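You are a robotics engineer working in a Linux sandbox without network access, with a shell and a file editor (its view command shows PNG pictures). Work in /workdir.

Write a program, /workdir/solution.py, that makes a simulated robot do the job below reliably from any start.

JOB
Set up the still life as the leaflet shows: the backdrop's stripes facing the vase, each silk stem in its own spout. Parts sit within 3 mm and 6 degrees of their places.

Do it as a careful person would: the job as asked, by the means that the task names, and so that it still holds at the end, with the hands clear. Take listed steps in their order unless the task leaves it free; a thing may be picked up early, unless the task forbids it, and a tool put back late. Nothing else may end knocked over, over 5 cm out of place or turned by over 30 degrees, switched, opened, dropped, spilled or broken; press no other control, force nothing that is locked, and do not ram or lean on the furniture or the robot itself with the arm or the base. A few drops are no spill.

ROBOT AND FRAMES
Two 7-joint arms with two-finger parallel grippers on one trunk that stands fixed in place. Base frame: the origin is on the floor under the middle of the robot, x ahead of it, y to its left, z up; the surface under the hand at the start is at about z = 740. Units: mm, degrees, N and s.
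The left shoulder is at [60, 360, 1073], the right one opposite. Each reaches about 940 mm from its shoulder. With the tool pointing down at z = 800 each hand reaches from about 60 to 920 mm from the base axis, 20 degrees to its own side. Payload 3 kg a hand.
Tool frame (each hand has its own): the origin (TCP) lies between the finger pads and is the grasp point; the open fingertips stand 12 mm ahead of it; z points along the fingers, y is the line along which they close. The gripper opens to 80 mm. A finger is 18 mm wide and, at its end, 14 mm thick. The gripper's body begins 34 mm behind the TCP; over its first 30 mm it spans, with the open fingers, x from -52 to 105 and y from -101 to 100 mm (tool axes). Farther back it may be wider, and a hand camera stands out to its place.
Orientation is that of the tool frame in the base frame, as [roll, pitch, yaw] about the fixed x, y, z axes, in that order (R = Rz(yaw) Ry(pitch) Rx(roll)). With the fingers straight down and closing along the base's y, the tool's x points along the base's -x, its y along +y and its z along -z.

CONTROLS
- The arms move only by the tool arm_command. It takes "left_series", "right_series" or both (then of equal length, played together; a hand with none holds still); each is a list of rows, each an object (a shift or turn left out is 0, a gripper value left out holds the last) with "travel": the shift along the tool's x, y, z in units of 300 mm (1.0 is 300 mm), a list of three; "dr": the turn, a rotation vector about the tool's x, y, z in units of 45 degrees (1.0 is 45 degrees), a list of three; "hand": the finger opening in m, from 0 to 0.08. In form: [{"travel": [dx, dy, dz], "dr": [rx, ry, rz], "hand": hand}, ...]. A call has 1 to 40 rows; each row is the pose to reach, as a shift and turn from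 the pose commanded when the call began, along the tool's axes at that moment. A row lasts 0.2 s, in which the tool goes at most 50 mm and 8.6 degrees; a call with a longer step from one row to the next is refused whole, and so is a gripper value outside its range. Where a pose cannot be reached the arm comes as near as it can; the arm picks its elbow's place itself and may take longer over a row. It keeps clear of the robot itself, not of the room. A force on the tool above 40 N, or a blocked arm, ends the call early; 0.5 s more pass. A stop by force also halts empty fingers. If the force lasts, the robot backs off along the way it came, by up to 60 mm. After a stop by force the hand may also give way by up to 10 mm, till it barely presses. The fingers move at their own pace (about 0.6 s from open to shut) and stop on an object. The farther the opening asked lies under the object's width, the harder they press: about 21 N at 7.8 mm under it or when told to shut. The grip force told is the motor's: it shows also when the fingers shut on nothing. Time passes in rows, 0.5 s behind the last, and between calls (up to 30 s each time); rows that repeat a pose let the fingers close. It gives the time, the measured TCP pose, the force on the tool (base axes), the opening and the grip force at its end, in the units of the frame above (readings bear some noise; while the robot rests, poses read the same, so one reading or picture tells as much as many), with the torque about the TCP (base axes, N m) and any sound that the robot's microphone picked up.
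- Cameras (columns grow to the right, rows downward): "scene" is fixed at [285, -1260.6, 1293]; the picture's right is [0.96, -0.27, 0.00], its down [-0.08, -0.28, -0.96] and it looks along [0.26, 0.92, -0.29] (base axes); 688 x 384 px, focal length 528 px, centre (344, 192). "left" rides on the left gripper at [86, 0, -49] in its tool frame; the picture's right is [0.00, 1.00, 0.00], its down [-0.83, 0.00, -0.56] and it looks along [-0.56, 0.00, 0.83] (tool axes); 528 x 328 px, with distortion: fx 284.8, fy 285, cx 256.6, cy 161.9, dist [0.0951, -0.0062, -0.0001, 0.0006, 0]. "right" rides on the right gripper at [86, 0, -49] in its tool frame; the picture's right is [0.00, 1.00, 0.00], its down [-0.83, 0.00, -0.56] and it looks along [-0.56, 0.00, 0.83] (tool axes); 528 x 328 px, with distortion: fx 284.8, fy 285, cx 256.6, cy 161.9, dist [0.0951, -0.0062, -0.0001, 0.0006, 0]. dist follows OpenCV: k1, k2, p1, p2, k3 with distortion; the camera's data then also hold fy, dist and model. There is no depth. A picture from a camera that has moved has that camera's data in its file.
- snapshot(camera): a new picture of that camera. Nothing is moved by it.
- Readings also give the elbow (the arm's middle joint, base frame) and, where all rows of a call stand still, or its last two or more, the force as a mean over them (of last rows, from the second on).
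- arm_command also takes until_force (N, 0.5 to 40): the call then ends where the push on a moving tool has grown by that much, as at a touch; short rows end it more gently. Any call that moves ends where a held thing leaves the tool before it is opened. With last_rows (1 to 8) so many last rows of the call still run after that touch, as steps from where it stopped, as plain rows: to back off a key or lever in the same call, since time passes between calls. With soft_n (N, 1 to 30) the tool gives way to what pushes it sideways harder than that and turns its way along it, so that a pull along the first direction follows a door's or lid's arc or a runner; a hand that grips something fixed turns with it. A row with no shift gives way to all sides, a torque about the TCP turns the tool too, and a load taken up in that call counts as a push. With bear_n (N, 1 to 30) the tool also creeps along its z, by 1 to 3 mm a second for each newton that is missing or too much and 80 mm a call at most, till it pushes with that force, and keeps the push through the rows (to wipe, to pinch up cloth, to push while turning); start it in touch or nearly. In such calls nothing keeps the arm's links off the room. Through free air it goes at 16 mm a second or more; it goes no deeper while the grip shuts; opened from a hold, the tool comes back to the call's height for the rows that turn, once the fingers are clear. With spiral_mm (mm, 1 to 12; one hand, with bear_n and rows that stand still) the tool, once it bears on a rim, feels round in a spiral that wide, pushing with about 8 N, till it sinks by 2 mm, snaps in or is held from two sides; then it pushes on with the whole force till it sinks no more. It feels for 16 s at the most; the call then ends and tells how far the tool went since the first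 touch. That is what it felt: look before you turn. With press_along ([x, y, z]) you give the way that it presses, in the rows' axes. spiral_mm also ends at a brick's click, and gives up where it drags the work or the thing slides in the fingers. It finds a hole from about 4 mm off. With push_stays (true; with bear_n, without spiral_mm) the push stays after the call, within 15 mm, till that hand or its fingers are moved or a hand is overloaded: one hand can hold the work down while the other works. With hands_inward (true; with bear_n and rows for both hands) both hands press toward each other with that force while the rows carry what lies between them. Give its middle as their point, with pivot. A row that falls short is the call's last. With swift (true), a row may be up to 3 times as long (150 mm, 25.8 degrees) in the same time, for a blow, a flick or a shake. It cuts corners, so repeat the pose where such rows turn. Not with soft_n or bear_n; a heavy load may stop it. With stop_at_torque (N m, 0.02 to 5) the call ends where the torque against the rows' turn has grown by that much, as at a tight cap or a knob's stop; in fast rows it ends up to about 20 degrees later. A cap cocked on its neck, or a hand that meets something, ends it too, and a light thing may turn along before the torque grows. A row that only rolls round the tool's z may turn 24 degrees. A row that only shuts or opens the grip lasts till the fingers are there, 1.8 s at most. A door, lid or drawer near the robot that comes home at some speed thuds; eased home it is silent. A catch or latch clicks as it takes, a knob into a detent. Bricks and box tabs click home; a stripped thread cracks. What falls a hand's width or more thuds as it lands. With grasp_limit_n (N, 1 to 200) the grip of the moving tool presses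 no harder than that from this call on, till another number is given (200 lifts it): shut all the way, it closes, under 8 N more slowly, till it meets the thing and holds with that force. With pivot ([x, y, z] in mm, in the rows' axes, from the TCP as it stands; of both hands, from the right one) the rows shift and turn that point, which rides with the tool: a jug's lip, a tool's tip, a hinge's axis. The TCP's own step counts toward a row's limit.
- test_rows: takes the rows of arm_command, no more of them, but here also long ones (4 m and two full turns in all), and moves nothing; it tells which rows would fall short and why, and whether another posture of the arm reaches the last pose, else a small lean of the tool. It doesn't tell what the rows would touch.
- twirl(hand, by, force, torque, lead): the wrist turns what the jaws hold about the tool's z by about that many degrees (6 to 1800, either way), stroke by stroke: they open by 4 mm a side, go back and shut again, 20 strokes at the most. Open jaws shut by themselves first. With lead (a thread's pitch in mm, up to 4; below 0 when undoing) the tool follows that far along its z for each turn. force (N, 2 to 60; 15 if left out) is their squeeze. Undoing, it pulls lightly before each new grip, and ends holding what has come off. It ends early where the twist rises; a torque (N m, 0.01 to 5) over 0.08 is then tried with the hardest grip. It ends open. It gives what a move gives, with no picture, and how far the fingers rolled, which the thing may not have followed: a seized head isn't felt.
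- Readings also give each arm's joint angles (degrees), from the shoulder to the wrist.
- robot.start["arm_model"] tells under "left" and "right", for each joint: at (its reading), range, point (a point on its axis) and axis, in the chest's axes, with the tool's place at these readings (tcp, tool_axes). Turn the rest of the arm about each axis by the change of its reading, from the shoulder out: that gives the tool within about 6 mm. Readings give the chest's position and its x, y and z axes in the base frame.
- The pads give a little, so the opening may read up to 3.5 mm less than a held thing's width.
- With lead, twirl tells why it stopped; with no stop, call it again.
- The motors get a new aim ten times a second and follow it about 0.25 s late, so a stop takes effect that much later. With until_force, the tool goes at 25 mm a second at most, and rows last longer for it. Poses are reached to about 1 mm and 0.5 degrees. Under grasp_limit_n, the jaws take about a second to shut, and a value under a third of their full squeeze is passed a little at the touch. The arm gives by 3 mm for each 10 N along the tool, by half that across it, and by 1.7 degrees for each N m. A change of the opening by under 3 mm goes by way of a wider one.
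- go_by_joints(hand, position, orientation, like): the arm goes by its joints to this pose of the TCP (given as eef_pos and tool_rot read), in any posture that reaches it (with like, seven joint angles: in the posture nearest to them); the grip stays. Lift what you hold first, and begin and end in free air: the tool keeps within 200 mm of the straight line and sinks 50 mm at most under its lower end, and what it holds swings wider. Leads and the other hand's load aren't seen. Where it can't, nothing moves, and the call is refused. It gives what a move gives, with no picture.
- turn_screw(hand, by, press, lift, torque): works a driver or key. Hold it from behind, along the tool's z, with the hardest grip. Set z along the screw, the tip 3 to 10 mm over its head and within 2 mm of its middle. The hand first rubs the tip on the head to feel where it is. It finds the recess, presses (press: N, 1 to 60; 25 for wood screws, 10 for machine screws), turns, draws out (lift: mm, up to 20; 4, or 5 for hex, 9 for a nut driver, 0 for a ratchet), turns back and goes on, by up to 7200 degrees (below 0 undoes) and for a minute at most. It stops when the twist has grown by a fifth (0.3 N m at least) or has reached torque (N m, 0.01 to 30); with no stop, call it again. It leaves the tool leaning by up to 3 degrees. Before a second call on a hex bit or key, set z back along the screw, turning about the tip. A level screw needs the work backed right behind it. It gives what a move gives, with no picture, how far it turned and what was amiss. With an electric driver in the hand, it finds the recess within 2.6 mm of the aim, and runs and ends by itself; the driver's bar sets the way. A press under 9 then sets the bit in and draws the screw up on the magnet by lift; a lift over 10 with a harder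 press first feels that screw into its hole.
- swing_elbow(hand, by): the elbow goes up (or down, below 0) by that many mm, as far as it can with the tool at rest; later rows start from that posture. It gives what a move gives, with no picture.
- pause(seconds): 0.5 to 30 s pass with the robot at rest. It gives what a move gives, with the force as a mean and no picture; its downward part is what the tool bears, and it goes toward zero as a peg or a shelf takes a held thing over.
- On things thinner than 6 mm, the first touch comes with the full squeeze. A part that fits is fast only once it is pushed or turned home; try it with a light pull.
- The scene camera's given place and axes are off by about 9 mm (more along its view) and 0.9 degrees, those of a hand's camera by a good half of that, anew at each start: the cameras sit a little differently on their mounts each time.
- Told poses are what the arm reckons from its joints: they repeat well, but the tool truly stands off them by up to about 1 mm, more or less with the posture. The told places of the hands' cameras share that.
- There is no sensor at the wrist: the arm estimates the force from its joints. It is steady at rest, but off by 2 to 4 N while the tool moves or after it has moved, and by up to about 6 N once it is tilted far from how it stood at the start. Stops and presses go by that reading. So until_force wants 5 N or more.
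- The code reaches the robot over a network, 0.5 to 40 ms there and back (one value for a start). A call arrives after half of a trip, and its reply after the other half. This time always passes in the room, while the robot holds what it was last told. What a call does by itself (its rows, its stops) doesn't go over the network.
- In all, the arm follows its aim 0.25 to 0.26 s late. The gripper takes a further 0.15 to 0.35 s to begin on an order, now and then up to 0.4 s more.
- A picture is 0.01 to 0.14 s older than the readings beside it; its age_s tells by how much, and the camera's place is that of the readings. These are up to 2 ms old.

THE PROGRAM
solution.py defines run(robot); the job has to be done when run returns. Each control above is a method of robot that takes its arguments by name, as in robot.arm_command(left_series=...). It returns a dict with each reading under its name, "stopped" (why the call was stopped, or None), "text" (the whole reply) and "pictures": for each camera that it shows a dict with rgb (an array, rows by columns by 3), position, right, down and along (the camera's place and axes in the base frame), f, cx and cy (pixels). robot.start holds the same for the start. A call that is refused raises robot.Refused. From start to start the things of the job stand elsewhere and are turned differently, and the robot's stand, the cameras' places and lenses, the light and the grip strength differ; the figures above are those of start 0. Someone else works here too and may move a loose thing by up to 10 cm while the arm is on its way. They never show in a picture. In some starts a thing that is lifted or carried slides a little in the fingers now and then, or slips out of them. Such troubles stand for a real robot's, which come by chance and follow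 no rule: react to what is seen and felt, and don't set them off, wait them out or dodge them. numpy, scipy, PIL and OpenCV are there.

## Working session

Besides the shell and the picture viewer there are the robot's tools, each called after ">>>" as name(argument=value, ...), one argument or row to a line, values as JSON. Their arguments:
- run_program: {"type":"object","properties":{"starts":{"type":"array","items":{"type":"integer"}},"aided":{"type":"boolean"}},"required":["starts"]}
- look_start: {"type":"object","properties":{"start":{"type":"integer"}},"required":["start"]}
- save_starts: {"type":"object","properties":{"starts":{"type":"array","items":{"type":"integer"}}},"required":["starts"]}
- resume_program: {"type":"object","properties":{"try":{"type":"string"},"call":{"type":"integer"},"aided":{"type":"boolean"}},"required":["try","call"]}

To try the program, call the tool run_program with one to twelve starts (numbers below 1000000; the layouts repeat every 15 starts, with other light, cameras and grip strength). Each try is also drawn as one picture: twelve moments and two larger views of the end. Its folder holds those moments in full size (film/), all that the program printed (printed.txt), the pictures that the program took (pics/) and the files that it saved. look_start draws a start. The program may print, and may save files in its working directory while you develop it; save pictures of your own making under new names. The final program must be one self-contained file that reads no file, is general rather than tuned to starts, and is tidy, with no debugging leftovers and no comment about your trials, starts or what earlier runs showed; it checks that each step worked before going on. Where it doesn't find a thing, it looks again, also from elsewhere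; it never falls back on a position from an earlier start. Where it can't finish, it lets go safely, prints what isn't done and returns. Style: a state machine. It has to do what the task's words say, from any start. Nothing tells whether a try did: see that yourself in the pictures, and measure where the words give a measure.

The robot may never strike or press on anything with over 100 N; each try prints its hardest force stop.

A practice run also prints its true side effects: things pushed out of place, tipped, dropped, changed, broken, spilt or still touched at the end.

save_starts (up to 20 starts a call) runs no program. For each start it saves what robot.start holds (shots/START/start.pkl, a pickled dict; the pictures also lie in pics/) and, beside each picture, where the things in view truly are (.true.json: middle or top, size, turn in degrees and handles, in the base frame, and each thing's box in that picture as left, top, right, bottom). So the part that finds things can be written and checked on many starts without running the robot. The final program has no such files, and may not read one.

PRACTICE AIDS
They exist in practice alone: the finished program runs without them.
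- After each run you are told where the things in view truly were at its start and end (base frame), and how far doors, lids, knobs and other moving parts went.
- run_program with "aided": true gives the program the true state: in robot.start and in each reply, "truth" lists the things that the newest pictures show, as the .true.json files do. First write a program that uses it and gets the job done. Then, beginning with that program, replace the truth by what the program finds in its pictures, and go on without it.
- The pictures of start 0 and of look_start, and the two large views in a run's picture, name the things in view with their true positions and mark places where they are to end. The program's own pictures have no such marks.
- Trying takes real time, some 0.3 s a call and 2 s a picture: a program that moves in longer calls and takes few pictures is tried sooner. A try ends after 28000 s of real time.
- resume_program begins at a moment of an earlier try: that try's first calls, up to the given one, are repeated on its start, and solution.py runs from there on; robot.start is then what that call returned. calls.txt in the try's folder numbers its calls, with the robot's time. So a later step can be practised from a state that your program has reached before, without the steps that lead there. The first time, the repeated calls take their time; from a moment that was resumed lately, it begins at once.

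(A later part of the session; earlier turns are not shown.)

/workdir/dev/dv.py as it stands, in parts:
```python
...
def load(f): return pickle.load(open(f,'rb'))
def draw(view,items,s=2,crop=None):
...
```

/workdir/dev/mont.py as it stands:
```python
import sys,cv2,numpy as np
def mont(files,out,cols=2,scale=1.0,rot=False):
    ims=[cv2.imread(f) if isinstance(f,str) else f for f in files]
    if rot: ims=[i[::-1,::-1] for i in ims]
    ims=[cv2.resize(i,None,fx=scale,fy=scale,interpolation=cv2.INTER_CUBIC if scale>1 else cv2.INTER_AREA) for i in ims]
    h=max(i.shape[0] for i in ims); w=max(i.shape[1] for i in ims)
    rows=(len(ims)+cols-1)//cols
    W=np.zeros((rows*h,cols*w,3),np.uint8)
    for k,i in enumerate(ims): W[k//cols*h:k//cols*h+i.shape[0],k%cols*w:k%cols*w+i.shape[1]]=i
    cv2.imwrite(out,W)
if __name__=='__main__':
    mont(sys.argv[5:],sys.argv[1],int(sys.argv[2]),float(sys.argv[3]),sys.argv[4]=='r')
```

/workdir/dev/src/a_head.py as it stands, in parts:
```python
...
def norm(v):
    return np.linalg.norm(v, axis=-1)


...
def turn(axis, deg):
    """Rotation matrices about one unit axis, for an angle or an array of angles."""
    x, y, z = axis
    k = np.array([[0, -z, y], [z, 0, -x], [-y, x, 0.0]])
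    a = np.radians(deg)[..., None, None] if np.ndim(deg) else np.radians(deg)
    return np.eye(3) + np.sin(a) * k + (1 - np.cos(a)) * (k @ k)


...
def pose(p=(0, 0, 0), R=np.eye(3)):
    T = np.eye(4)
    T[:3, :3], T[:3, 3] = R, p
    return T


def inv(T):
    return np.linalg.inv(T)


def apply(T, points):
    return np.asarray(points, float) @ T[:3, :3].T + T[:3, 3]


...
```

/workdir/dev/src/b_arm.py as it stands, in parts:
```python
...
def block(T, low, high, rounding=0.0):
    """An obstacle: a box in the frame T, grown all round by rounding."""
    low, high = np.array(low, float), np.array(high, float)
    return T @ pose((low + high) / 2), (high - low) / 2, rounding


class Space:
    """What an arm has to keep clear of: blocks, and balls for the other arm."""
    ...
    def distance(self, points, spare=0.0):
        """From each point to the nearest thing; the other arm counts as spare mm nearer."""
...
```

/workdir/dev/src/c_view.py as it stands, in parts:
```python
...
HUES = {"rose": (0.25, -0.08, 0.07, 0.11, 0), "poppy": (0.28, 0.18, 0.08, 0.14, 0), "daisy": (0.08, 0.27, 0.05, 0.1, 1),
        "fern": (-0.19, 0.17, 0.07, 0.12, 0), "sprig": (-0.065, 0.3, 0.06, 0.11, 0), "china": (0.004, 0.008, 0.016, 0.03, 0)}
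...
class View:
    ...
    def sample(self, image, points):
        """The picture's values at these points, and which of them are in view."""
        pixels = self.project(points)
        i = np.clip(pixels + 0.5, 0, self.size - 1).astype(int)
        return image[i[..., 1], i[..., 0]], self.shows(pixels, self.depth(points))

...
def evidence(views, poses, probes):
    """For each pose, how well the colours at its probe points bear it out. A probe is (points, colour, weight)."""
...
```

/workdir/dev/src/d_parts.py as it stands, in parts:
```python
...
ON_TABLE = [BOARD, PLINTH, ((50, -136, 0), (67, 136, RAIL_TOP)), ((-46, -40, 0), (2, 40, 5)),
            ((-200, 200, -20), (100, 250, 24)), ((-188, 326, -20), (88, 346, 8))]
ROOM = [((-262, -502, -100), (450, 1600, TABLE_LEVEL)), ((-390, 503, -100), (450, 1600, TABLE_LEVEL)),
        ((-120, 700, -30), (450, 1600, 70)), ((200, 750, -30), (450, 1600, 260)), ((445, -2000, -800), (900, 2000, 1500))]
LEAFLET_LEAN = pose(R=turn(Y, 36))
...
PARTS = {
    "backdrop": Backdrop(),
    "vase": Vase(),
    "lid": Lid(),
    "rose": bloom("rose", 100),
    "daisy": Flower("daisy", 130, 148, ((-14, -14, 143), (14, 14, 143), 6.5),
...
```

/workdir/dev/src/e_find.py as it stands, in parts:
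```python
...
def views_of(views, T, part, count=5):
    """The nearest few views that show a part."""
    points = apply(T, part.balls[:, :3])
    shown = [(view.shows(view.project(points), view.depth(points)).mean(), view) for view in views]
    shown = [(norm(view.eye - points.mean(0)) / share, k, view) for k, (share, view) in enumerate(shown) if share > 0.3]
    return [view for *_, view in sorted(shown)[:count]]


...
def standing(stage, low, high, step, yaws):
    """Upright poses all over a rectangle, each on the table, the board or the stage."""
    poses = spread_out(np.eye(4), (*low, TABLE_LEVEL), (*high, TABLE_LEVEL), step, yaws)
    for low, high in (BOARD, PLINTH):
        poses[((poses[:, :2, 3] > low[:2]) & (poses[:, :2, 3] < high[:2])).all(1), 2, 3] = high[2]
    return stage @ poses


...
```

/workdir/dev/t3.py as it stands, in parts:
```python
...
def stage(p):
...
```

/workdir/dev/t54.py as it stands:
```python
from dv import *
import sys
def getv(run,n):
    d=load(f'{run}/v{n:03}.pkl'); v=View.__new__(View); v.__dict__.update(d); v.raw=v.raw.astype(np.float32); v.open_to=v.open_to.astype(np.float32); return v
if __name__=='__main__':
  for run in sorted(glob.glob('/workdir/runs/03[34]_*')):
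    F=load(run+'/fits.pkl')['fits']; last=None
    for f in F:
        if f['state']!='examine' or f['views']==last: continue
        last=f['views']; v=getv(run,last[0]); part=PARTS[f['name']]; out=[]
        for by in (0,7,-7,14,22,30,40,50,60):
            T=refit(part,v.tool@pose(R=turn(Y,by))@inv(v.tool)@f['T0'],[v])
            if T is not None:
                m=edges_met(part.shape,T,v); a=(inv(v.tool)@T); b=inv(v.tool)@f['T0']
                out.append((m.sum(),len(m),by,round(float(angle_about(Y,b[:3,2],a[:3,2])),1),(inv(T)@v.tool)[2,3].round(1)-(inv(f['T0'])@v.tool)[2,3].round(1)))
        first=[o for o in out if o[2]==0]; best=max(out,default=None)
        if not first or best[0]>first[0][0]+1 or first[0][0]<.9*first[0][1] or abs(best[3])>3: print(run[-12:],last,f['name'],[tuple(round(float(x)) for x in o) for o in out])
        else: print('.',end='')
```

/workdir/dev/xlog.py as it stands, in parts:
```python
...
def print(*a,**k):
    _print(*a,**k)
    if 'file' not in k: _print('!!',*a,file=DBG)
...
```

```bash
cd /workdir/dev; grep "backdrop" ../runs/035_start305/debug.txt | grep -v "^inspect\|^carry" | sed 's/  */ /g' | cut -c1-175 | tail -16; n=$(grep -n "backdrop does not go in" ../runs/035_start305/debug.txt | cut -d: -f1); sed -n "$((n-14)),$((n))p" ../runs/035_start305/debug.txt | sed 's/  */ /g' | cut -c1-120
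```

```text
 . fit#34 backdrop_seated v[37, 38, 39] sh0.81 met[197, 174, 73] d[ 0.3 -0. 0.1] r[ 0. -0.1 -0.1] [-52. 334. -16.] z[-0. 0.04 1. ] y[-1. -0.01 -0. ]
 . fit#36 backdrop v[40, 41, 42] sh0.60 met[87, 80, 0] d[ 1.3 -0.3 -0.2] r[-0.2 0.9 0.3] [58.4 -2.7 73.2] z[0.02 0.04 1. ] y[-0.01 1. -0.04]
 . fit#37 backdrop v[40, 41, 42] sh0.77 met[127, 120, 0] d[ 0.2 0.1 -1.5] r[ 0.1 -0.1 -0. ] [58.1 -3.7 43.1] z[0.02 0.04 1. ] y[-0.01 1. -0.04]
 . fit#39 backdrop v[43, 44, 40] sh0.72 met[110, 0, 129] d[ 2.5 0. -0.1] r[-0.1 0.1 0.1] [60.2 -3.2 33.3] z[0. 0.04 1. ] y[ 0. 1. -0.04]
 . fit#40 backdrop v[43, 44, 40] sh0.71 met[109, 0, 128] d[ 0.2 0.1 -1.4] r[ 0. -0.1 -0. ] [60.4 -3.2 33.2] z[0. 0.04 1. ] y[ 0. 1. -0.04]
insert #173 t287 r303 cpu36 backdrop left seat c92 o44 hold[ -1.1 59.6 259.1] z[ 0.01 -0.26 -0.97]
!! insert: the backdrop does not go in
 . fit#42 backdrop v[45, 46, 47] sh0.72 met[82, 162, 0] d[ 1.3 -0.5 0.4] r[ 0.2 -0.3 -0.4] [58.9 -3.4 73.6] z[-0. 0.03 1. ] y[ 0.01 1. -0.03]
 . fit#43 backdrop v[45, 46, 47] sh0.71 met[82, 161, 0] d[ 0. -0. -1.3] r[-0. -0. 0.] [59. -3.4 73.7] z[-0.01 0.03 1. ] y[ 0.01 1. -0.03]
 . fit#45 backdrop v[48, 49, 45] sh0.80 met[218, 0, 86] d[ 1.5 0. -0.1] r[ 0. -0.1 0. ] [60.2 -2.1 33. ] z[-0.01 0.03 1. ] y[ 0.01 1. -0.03]
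 . fit#46 backdrop v[48, 49, 45] sh0.80 met[217, 0, 84] d[ 0. 0. -1.3] r[-0. -0. 0.] [60.2 -2.1 33. ] z[-0.01 0.03 1. ] y[ 0.01 1. -0.03]
insert #212 t358 r390 cpu40 backdrop left seat c92 o44 hold[ -0.4 60.8 258.6] z[ 0.01 -0.26 -0.97]
 . fit#48 backdrop_seated v[50, 51, 52] sh0.81 met[0, 211, 104] d[ 0.3 -0.7 0.5] r[ 0.1 -0.6 0.2] [58. -1. -0.2] z[-0.01 -0. 1. ] y[-0. 1. 0.]
 . place backdrop [58. -1. -0.2] z[-0.01 -0. 1. ] y[-0. 1. 0.] SEATED [1.2 0.6]
 . true striped backdrop [ 56.4 0.3 125. ] -90.0 1
 . fit#181 backdrop_seated v[159, 160, 161, 162] sh0.62 met[92, 109, 97, 86] d[-0.5 0.7 -0.2] r[ 0. -0.5 0. ] [57.4 -0.4 -0.4] z[-0.02 -0. 1. ] y[-0. 1. 0.]
 . #184 cmd left rows10 op2.5 F[0.3, 0.6, 5.6] 
 . #185 cmd left rows7 op2.5 F[0.0, -0.4, -1.1] stopped in row 6 (left hand): TOUCH 
 . #186 cmd left rows3 op2.5 F[0.1, -1.1, -1.3] 
 . #187 cmd left rows7 op2.5 F[0.3, 0.1, -0.9] stopped in row 6 (left hand): TOUCH 
 . #188 cmd left rows3 op2.5 F[-0.2, -1.5, -0.9] 
 . #189 cmd left rows7 op2.5 F[-0.4, -1.0, -1.1] stopped in row 6 (left hand): TOUCH 
 . #190 cmd left rows3 op2.5 F[-0.4, -0.7, -1.2] 
 . #191 cmd left rows7 op2.5 F[-0.6, -0.5, -0.8] stopped in row 6 (left hand): TOUCH 
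 . #192 cmd left rows4 op2.5 F[-1.1, -1.3, -1.5] 
 . #193 cmd left rows7 op2.5 F[-0.7, -0.6, -1.4] stopped in row 6 (left hand): TOUCH 
 . #194 cmd left rows3 op2.5 F[-0.3, -1.5, -1.8] 
 . #195 cmd left rows7 op2.5 F[-0.8, -1.0, -1.2] stopped in row 6 (left hand): TOUCH 
 . #196 cmd left rows3 op2.5 F[-0.8, -0.7, -1.9] 
 . #197 cmd left rows7 op2.5 F[-0.6, -0.1, -1.5] stopped in row 7 (left hand): TOUCH 
!! insert: the backdrop does not go in
```

```bash
cd /workdir/dev; ./lg 035_start303 "^check #518" 400 150 | grep -v " view " | awk 'NR<=34'; echo ...; ./lg 035_start303 "^check #518" 900 150 | grep "^[a-z]" | awk '{printf "%s%s ",$1,$2}' | cut -c1-1500
```

```text
check #518 t772 r812 cpu90 
 . fit#238 stage v[137, 138, 139] sh0.77 met[207, 215, 226] d[-0. 0. 0.] r[0. -0. -0.] [-0. 0. 0.] z[-0. -0. 1.] y[0. 1. 0.]
 . fit#239 backdrop_seated v[137, 138, 139] sh0.69 met[0, 130, 91] d[-0.4 -2.2 0.] r[-0.2 -0. 0.2] [56.8 -1.4 0.9] z[0. 0. 1.] y[-0. 1. -0.]
choose #527 t784 r826 cpu91 
search #527 t784 r826 cpu91 
 . #532 swing left to err6 extra+0.8 op44.3 
choose #556 t821 r869 cpu95 
search #556 t821 r869 cpu95 
choose #585 t858 r909 cpu100 
search #585 t858 r909 cpu100 
choose #614 t897 r946 cpu107 
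search #614 t897 r946 cpu107 
 . #641 swing right to err7 extra+0.2 op79.9 
choose #643 t939 r984 cpu113 
search #643 t939 r984 cpu113 
choose #673 t981 r1030 cpu119 
search #673 t981 r1030 cpu119 
choose #702 t1023 r1075 cpu125 
search #702 t1023 r1075 cpu125 
 . #707 swing left to err6 extra+0.8 op44.3 
choose #731 t1065 r1120 cpu131 
search #731 t1065 r1120 cpu131 
choose #760 t1104 r1156 cpu137 
search #760 t1104 r1156 cpu137 
choose #789 t1145 r1194 cpu144 
inspect_part #789 t1145 r1194 cpu144 vase right seat c54 o12 hold[0. 0. 84.] z[-0. -0. -1.]
 . fit#420 vase v[221, 222] sh0.83 met[221, 221] d[0.2 0.1 0.3] r[-0.8 -0.4 -0.4] [-3.2 -326.2 -16.8] z[-0.01 0.01 1.] y[-0.11 0.99 -0.01]
 . fit#421 mouth v[221, 222] sh0.96 met[91, 94] d[0.1 0. -0.1] r[-0. 0. 0.2] [-3.7 -325.7 -17.] z[0. 0. 1.] y[-0.11 0.99 -0.]
fetch #795 t1159 r1205 cpu145 vase right seat c54 o12 hold[0. 0. 84.] z[-0. -0. -1.]
 . #796 cmd right rows5 op11.9 F[-0.9, 1.3, 0.0] 
 . fit#422 vase v[221, 222, 223] sh0.85 met[219, 214, 237] d[-0. -0.5 0.5] r[-0.4 -0.2 -0.2] [-3.7 -326.2 -16.5] z[-0.01 0.01 1.] y[-0.11 0.99 -0.01]
 . fit#423 mouth v[221, 222, 223] sh0.97 met[91, 94, 94] d[0. -0. -0.1] r[-0. 0. 0.2] [-4.1 -325.6 -16.6] z[0. 0. 1.] y[-0.11 0.99 -0.]
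grasp #799 t1164 r1211 cpu145 
 . #800 cmd right rows4 op11.9 F[0.1, 1.4, 0.7] 
...
check#518 choose#527 search#527 choose#556 search#556 choose#585 search#585 choose#614 search#614 choose#643 search#643 choose#673 search#673 choose#702 search#702 choose#731 search#731 choose#760 search#760 choose#789 inspect_part#789 fetch#795 grasp#799 examine#803 carry#803 align#806 insert#819 leave#820 check#824 choose#835 search#835 choose#864 search#864 choose#893 search#893 choose#923 search#923 choose#953 inspect_part#953 fetch#959 grasp#963 examine#967 carry#967 align#972 insert#985 leave#986 check#990 choose#1000 inspect_part#1000 fetch#1007 grasp#1011 examine#1015 carry#1020 align#1021 insert#1034 leave#1035 check#1038 choose#1051 inspect_part#1051 fetch#1058 grasp#1062 examine#1066 carry#1075 align#1077 insert#1092 leave#1093 check#1096 choose#1107 inspect_part#1107 fetch#1116 grasp#1121 examine#1125 carry#1125 lay_down#1130 leave_aside#1131 choose#1139 inspect_part#1139 fetch#1147 grasp#1151 examine#1155 carry#1160 align#1161 insert#1177 leave#1178 check#1181 choose#1192 inspect_part#1192 fetch#1201 grasp#1206 examine#1214 carry#1214 align#1219 carry#1229 lay_down#1235 leave_aside#1236 choose#1244 inspect_part#1244 fetch#1250 grasp#1254 examine#1262 carry#1262 align#1266 insert#1277 leave#1278 check#1284 choose#1294 inspect_part#1294 fetch#1303 grasp#1308 examine#1316 carry#1316 align#1317 insert#1331 leave#1332 check#1338 choose#1348 review#1348 choose#1381 inspect_part#1381 fetch#1389 grasp#1396 leave#1402 check#1408 choose#1418 review#1418 choose#1431 finish#
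```

```bash
cd /workdir/dev; grep -n "place \|^choose" ../runs/035_start303/debug.txt | sed 's/  */ /g' | awk '/choose/{c=$2} /place/{print c,$3,$4,$5,$6,$7,$8}' | head -16; grep "true silk poppy\|true silk daisy" ../runs/035_start303/debug.txt | head -3; python3 - <<'EOF'
from t54 import *
run='/workdir/runs/035_start303'; D=load(run+'/fits.pkl')
print([(i,f['name'],f['views'],round(f['share'],2)) for i,f in enumerate(D['fits']) if f['state']=='search' and f['name'] in('poppy','daisy','poppy_seated','daisy_seated')][:30])
EOF
```

```text
#67 place backdrop [-49.3 335.3 -15.7] z[0.
#67 place vase [ -3.3 -326.4 -17.1]
#67 place rose [177.9 228.6 -25.9] z[-0.72
#67 place sprig [-109.8 225.3 -11.7] z[-0.02
#67 place daisy [-292.8 127. -35.2] z[0.92
#67 place fern [ 11.2 225.4 -11.7]
#67 place poppy [-120.6 253.9 -9.3] z[0.98
#328 place rose [ -33.8 -231.8 -13.3]
#400 place backdrop [57. -2.1 0.3] z[0.05
#835 place vase [-20.7 1.3 0.5] z[0.
#953 place lid [-166.8 -333.1 -15.5] z[-0.01
#1000 place lid [-20.9 1.4 81.3] z[
#1051 place rose [-21.1 1.3 97.5] z[-0.04
#1107 place daisy [-20.6 15.4 98.7] z[-0.
#1139 place poppy [ -20.9 -207.5 -12.3]
#1192 place poppy [-20.9 -12.5 99.1] z[
  .    true silk daisy [-223.1  148.2  -14. ] 110.0 73
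  .    true silk poppy [-45.1 263.2  -2. ] -63.0 82
  .    true silk daisy [-22.1  42.2 168. ] 92.0 22
[(32, 'daisy', [14, 19, 7, 13, 3], 0.9), (33, 'daisy', [14, 19, 7, 13, 3], 0.9), (35, 'poppy', [13, 14, 15, 16, 19], 0.67), (36, 'poppy', [13, 14, 15, 16, 19], 0.68)]
```

```bash
cd /workdir/dev; cat > t59.py <<'EOF'
from t54 import *
run='/workdir/runs/035_start303'; D=load(run+'/fits.pkl'); stage=D['stage']; part=PARTS['lid']
W={}
for f in D['fits']:
    for n,w,T in zip(f['views'],f['white'],f['after']): W.setdefault(n,w)
views=[getv(run,n) for n in range(1,20)]
for v in views:
    if v.n<11: v.white=views[-1].white if v.hand==views[-1].hand else next(x.white for x in views[11:] if x.hand==v.hand)
Tt=stage@pose((-166.8,-333.1,-15.5),turn(Z,-138+90))
print([(i,f['views'],round(f['share'],2),apply(inv(stage),f['T'][:3,3]).round().tolist()) for i,f in enumerate(D['fits'][:40]) if f['name']=='lid'])
near=views_of(views,Tt,part); print([v.n for v in near])
for p in part.probes: print(p[1],p[2],evidence(near,[Tt],[(p[0],p[1],1)]),evidence(views,[Tt],[(p[0],p[1],1)]))
print(evidence(near,[Tt],part.probes))
cv2.imwrite('/tmp/o.png',np.hstack([draw(v,[(part.shape,Tt)],2,(360,300)) for v in near[:3]]))
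for v in near:
    c,s=v.sample(v.raw/v.white,apply(Tt,part.probes[0][0])); c2,s2=v.sample(v.raw/v.white,apply(Tt,part.probes[1][0])); print(v.n,c[s].mean(0),c2[s2].mean(0))
EOF
python3 t59.py
```

```text
[(9, [7, 4, 6, 1, 8], 0.16, [-57.0, -82.0, -12.0]), (10, [7, 4, 6, 1, 8], 0.2, [-54.0, -90.0, -7.0]), (11, [7, 4, 6, 1, 8], 0.16, [-55.0, -80.0, -10.0]), (12, [7, 4, 6, 1, 8], 0.16, [-63.0, -89.0, -6.0]), (13, [2, 9, 8, 10, 3], 0.18, [33.0, 125.0, -8.0]), (14, [2, 9, 8, 10, 3], 0.18, [40.0, 114.0, -11.0]), (15, [2, 9, 8, 10, 3], 0.16, [41.0, 91.0, -3.0]), (16, [2, 9, 8, 10, 3], 0.23, [34.0, 121.0, -10.0]), (17, [7, 8, 4, 10, 6], 0.17, [37.0, -120.0, -12.0]), (18, [7, 8, 4, 10, 6], 0.17, [47.0, -106.0, -8.0]), (19, [7, 8, 4, 10, 6], 0.21, [17.0, -115.0, -10.0]), (20, [7, 8, 4, 10, 6], 0.17, [18.0, -120.0, -12.0]), (21, [17, 9, 18, 2, 6], 0.17, [162.0, -265.0, -10.0]), (22, [17, 9, 18, 2, 6], 0.2, [164.0, -258.0, -18.0]), (23, [17, 9, 18, 2, 6], 0.2, [168.0, -258.0, -15.0]), (24, [17, 9, 18, 2, 6], 0.19, [166.0, -268.0, -25.0]), (25, [7, 5, 4, 16, 1], 0.16, [139.0, -119.0, -37.0]), (26, [7, 5, 4, 16, 1], 0.21, [146.0, -124.0, -23.0]), (27, [7, 5, 4, 16, 1], 0.18, [145.0, -110.0, -32.0]), (28, [7, 5, 4, 16, 1], 0.2, [146.0, -102.0, -34.0]), (37, [7, 4, 6, 1, 8], 0.16, [-57.0, -82.0, -12.0]), (38, [7, 4, 6, 1, 8], 0.2, [-54.0, -90.0, -7.0]), (39, [7, 4, 6, 1, 8], 0.16, [-55.0, -80.0, -10.0])]
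[18, 19]
china 1.6 [0.21] [0.22]
china -1 [0.04] [0.04]
white 2 [0.05] [0.05]
white -2 [-0.03] [-0.04]
[0.46]
18 [115.97 121.91 127.27] [98.11 88.46 73.36]
19 [106.84 111.34 114.8 ] [97.89 85.26 65.15]
```

View /tmp/o.png

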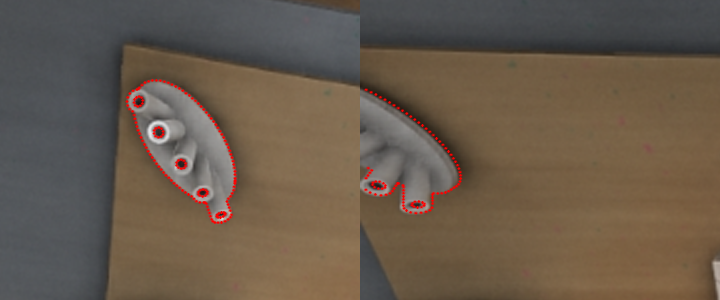

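```bash
cd /workdir/dev; cat > t60.py <<'EOF'
from t54 import *
import sys
LAY=load('layouts.pkl'); part=PARTS['lid']; HUES['pale']=(0,0,.03,.05,0)
def survey(run):
    L=open(run+'/debug.txt').read().split('\nchoose')[0]; n=L.count('. view '); n0=L.split('\nsearch')[0].count('. view ')
    views=[getv(run,k) for k in range(1,n)]
    for v in views:
        if v.n<n0: v.white=next(x.white for x in views[n0-1:] if x.hand==v.hand)
    D=load(run+'/fits.pkl')
    for f in D['fits'][:8]:
        if f['name']=='stage' and len(f['views'])>2:
            for k,T in zip(f['views'],f['after']): views[k-1].T=T
    return views,D
if __name__=='__main__':
  inside,outside=part.probes[0][0],part.probes[1][0]; out={}
  for run in sorted(glob.glob('/workdir/runs/03[1345]_*')+glob.glob('/workdir/runs/02[78]_*'))[int(sys.argv[1])::2]:
    k=int(run[-3:])%15; views,D=survey(run); stage=D['stage']; Tt=stage@inv(LAY[k][0])@LAY[k][2]['lid']
    room=Space([block(D['leaflet']@LEAFLET_LEAN,(-3,-214,0),(200,214,332))]+[block(stage,*b) for b in ROOM+ON_TABLE])
    poses=standing(stage,(-270,-480),(340,480),12,(0,60,120)); poses=poses[room.distance(poses[:,:3,3]+30*Z)>15]
    E={c:(evidence(views,poses,[(inside,c,1)]),evidence(views,poses,[(outside,c,1)])) for c in('china','white','pale')}
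    out[run[-12:]]=(poses[:,:3,3].astype(np.float32),Tt[:3,3],E,stage)
  pickle.dump(out,open(f'/tmp/lid{sys.argv[1]}.pkl','wb'))
EOF
time (OMP_NUM_THREADS=1 python3 t60.py 0 & OMP_NUM_THREADS=1 python3 t60.py 1; wait)
cat > t61.py <<'EOF'
from dv import *
O={**load('/tmp/lid0.pkl'),**load('/tmp/lid1.pkl')}
def test(w,verbose=True):
    res=[]
    for run,(P,t,E,stage) in sorted(O.items()):
        s=sum(a*E[c][0]-b*E[c][1] for c,(a,b) in w.items()); near=norm((P-t)[:,:2])<18; st=s[near].max(); s2=s.copy(); rank=0; other=None
        while True:
            k=np.argmax(s2)
            if norm((P[k]-t)[:2])<25 or rank>20: break
            rank+=1; s2[norm(P-P[k])<60]=-9
        res.append((rank,st,st-s[norm((P-t)[:,:2])>60].max(),run))
    r=np.array([x[:3] for x in res]); print(w,'n',len(r),'ranks>0:',[(x[3][-3:],x[0]) for x in res if x[0]>0],'min score',np.sort(r[:,1])[:3],'margin q10',np.quantile(r[:,2],.1).round(2))
for w in [dict(china=(1.6,1),white=(2,2)),dict(china=(.8,.5),pale=(1,1),white=(2,2)),dict(china=(.8,.8),pale=(1,1),white=(2,2)),dict(china=(.6,.6),pale=(1.2,1),white=(3,3)),dict(pale=(1.2,1),white=(3,3)),dict(china=(1,1),pale=(1,1),white=(4,4))]: test(w)
EOF
python3 t61.py
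```

```text
{'china': (1.6, 1), 'white': (2, 2)} n 66 ranks>0: [('240', 1), ('242', 2), ('243', 1), ('247', 2), ('258', 1), ('259', 1), ('260', 2), ('261', 2), ('262', 2), ('272', 2), ('275', 1), ('276', 1), ('277', 2), ('278', 1), ('280', 2), ('287', 1), ('324', 1), ('302', 2), ('303', 14), ('306', 2), ('307', 1), ('310', 2)] min score [0.61 1.06 1.09] margin q10 -0.11
{'china': (0.8, 0.5), 'pale': (1, 1), 'white': (2, 2)} n 66 ranks>0: [('242', 2), ('248', 2), ('260', 1), ('261', 2), ('263', 2), ('272', 2), ('275', 2), ('276', 1), ('278', 1), ('302', 1), ('303', 1), ('306', 2), ('308', 2)] min score [0.99 1.02 1.06] margin q10 -0.06
{'china': (0.8, 0.8), 'pale': (1, 1), 'white': (2, 2)} n 66 ranks>0: [('242', 1), ('260', 1), ('263', 2), ('303', 1), ('308', 2)] min score [0.93 0.99 1.02] margin q10 0.02
{'china': (0.6, 0.6), 'pale': (1.2, 1), 'white': (3, 3)} n 66 ranks>0: [('242', 2), ('248', 2), ('260', 1), ('261', 1), ('263', 2), ('275', 1), ('276', 1), ('303', 1), ('306', 2), ('308', 2)] min score [1.05 1.13 1.16] margin q10 -0.07
{'pale': (1.2, 1), 'white': (3, 3)} n 66 ranks>0: [('242', 2), ('243', 1), ('246', 1), ('247', 2), ('248', 21), ('256', 1), ('258', 1), ('260', 1), ('261', 3), ('263', 4), ('275', 2), ('276', 4), ('286', 1), ('301', 1), ('306', 2), ('308', 18)] min score [0.7  0.78 0.78] margin q10 -0.1
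{'china': (1, 1), 'pale': (1, 1), 'white': (4, 4)} n 66 ranks>0: [('242', 2), ('248', 1), ('260', 1), ('263', 2), ('275', 1), ('276', 1), ('303', 1), ('306', 1), ('308', 2)] min score [1.16 1.24 1.28] margin q10 -0.05
real	0m49.646s
user	1m34.089s
sys	0m1.855s
```

```bash
cd /workdir/dev; ls; wc -l src/*.py; cat build.sh; cat ed.py
```

```text
ba.py
base.py
build.sh
dv.py
ed.py
kin.py
layouts.pkl
lg
lq
mont.py
ov.py
pl.py
src
src_old3
src_old4
src_old5
src_old6
t1.py
t10.py
t11.py
t12.py
t13.py
t14.py
t15.py
t16.py
t2.py
t20.py
t21.py
t22.py
t23.py
t24.py
t25.py
t26.py
t27.py
t28.py
t29.py
t3.py
t30.py
t31.py
t32.py
t33.py
t34.py
t35.py
t36.py
t37.py
t38.py
t39.py
t4.py
t40.py
t41.py
t42.py
t43.py
t44.py
t5.py
t50.py
t51.py
t52.py
t53.py
t54.py
t55.py
t56.py
t57.py
t58.py
t59.py
t6.py
t60.py
t61.py
t7.py
t8.py
t9.py
vis.py
vv.py
x1.py
x10.py
x11.py
x12.py
x13.py
x2.py
x3.py
x4.py
x5.py
x6.py
x7.py
x8.py
x9.py
xbase.py
xlog.py
   109 src/a_head.py
   433 src/b_arm.py
   320 src/c_view.py
   340 src/d_parts.py
   188 src/e_find.py
   256 src/f_bench.py
   228 src/g_plan.py
   434 src/h_job.py
  2308 total
#!/bin/bash
# build.sh [extra file]: concatenates the sources into solution.py
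cd /workdir/dev; if [ -n "$1" ]; then cat src/[a-y]_*.py "$@" > ../solution.py; else cat src/*.py > ../solution.py; fi; python3 -m py_compile ../solution.py; wc -l ../solution.py
def sub(f,a,b):
    f='/workdir/dev/src/'+{'a':'a_head','b':'b_arm','c':'c_view','d':'d_parts','e':'e_find','f':'f_bench','g':'g_plan','h':'h_job'}[f]+'.py'
    s=open(f).read(); assert s.count(a)==1,(f,s.count(a),a); open(f,'w').write(s.replace(a,b,1))
def cut(f,a,b,new):
    f='/workdir/dev/src/'+{'a':'a_head','b':'b_arm','c':'c_view','d':'d_parts','e':'e_find','f':'f_bench','g':'g_plan','h':'h_job'}[f]+'.py'
    s=open(f).read(); assert s.count(a)==1,(f,s.count(a),a); i=s.index(a); j=s.index(b,i+1) if b else len(s); open(f,'w').write(s[:i]+new+s[j:])
```

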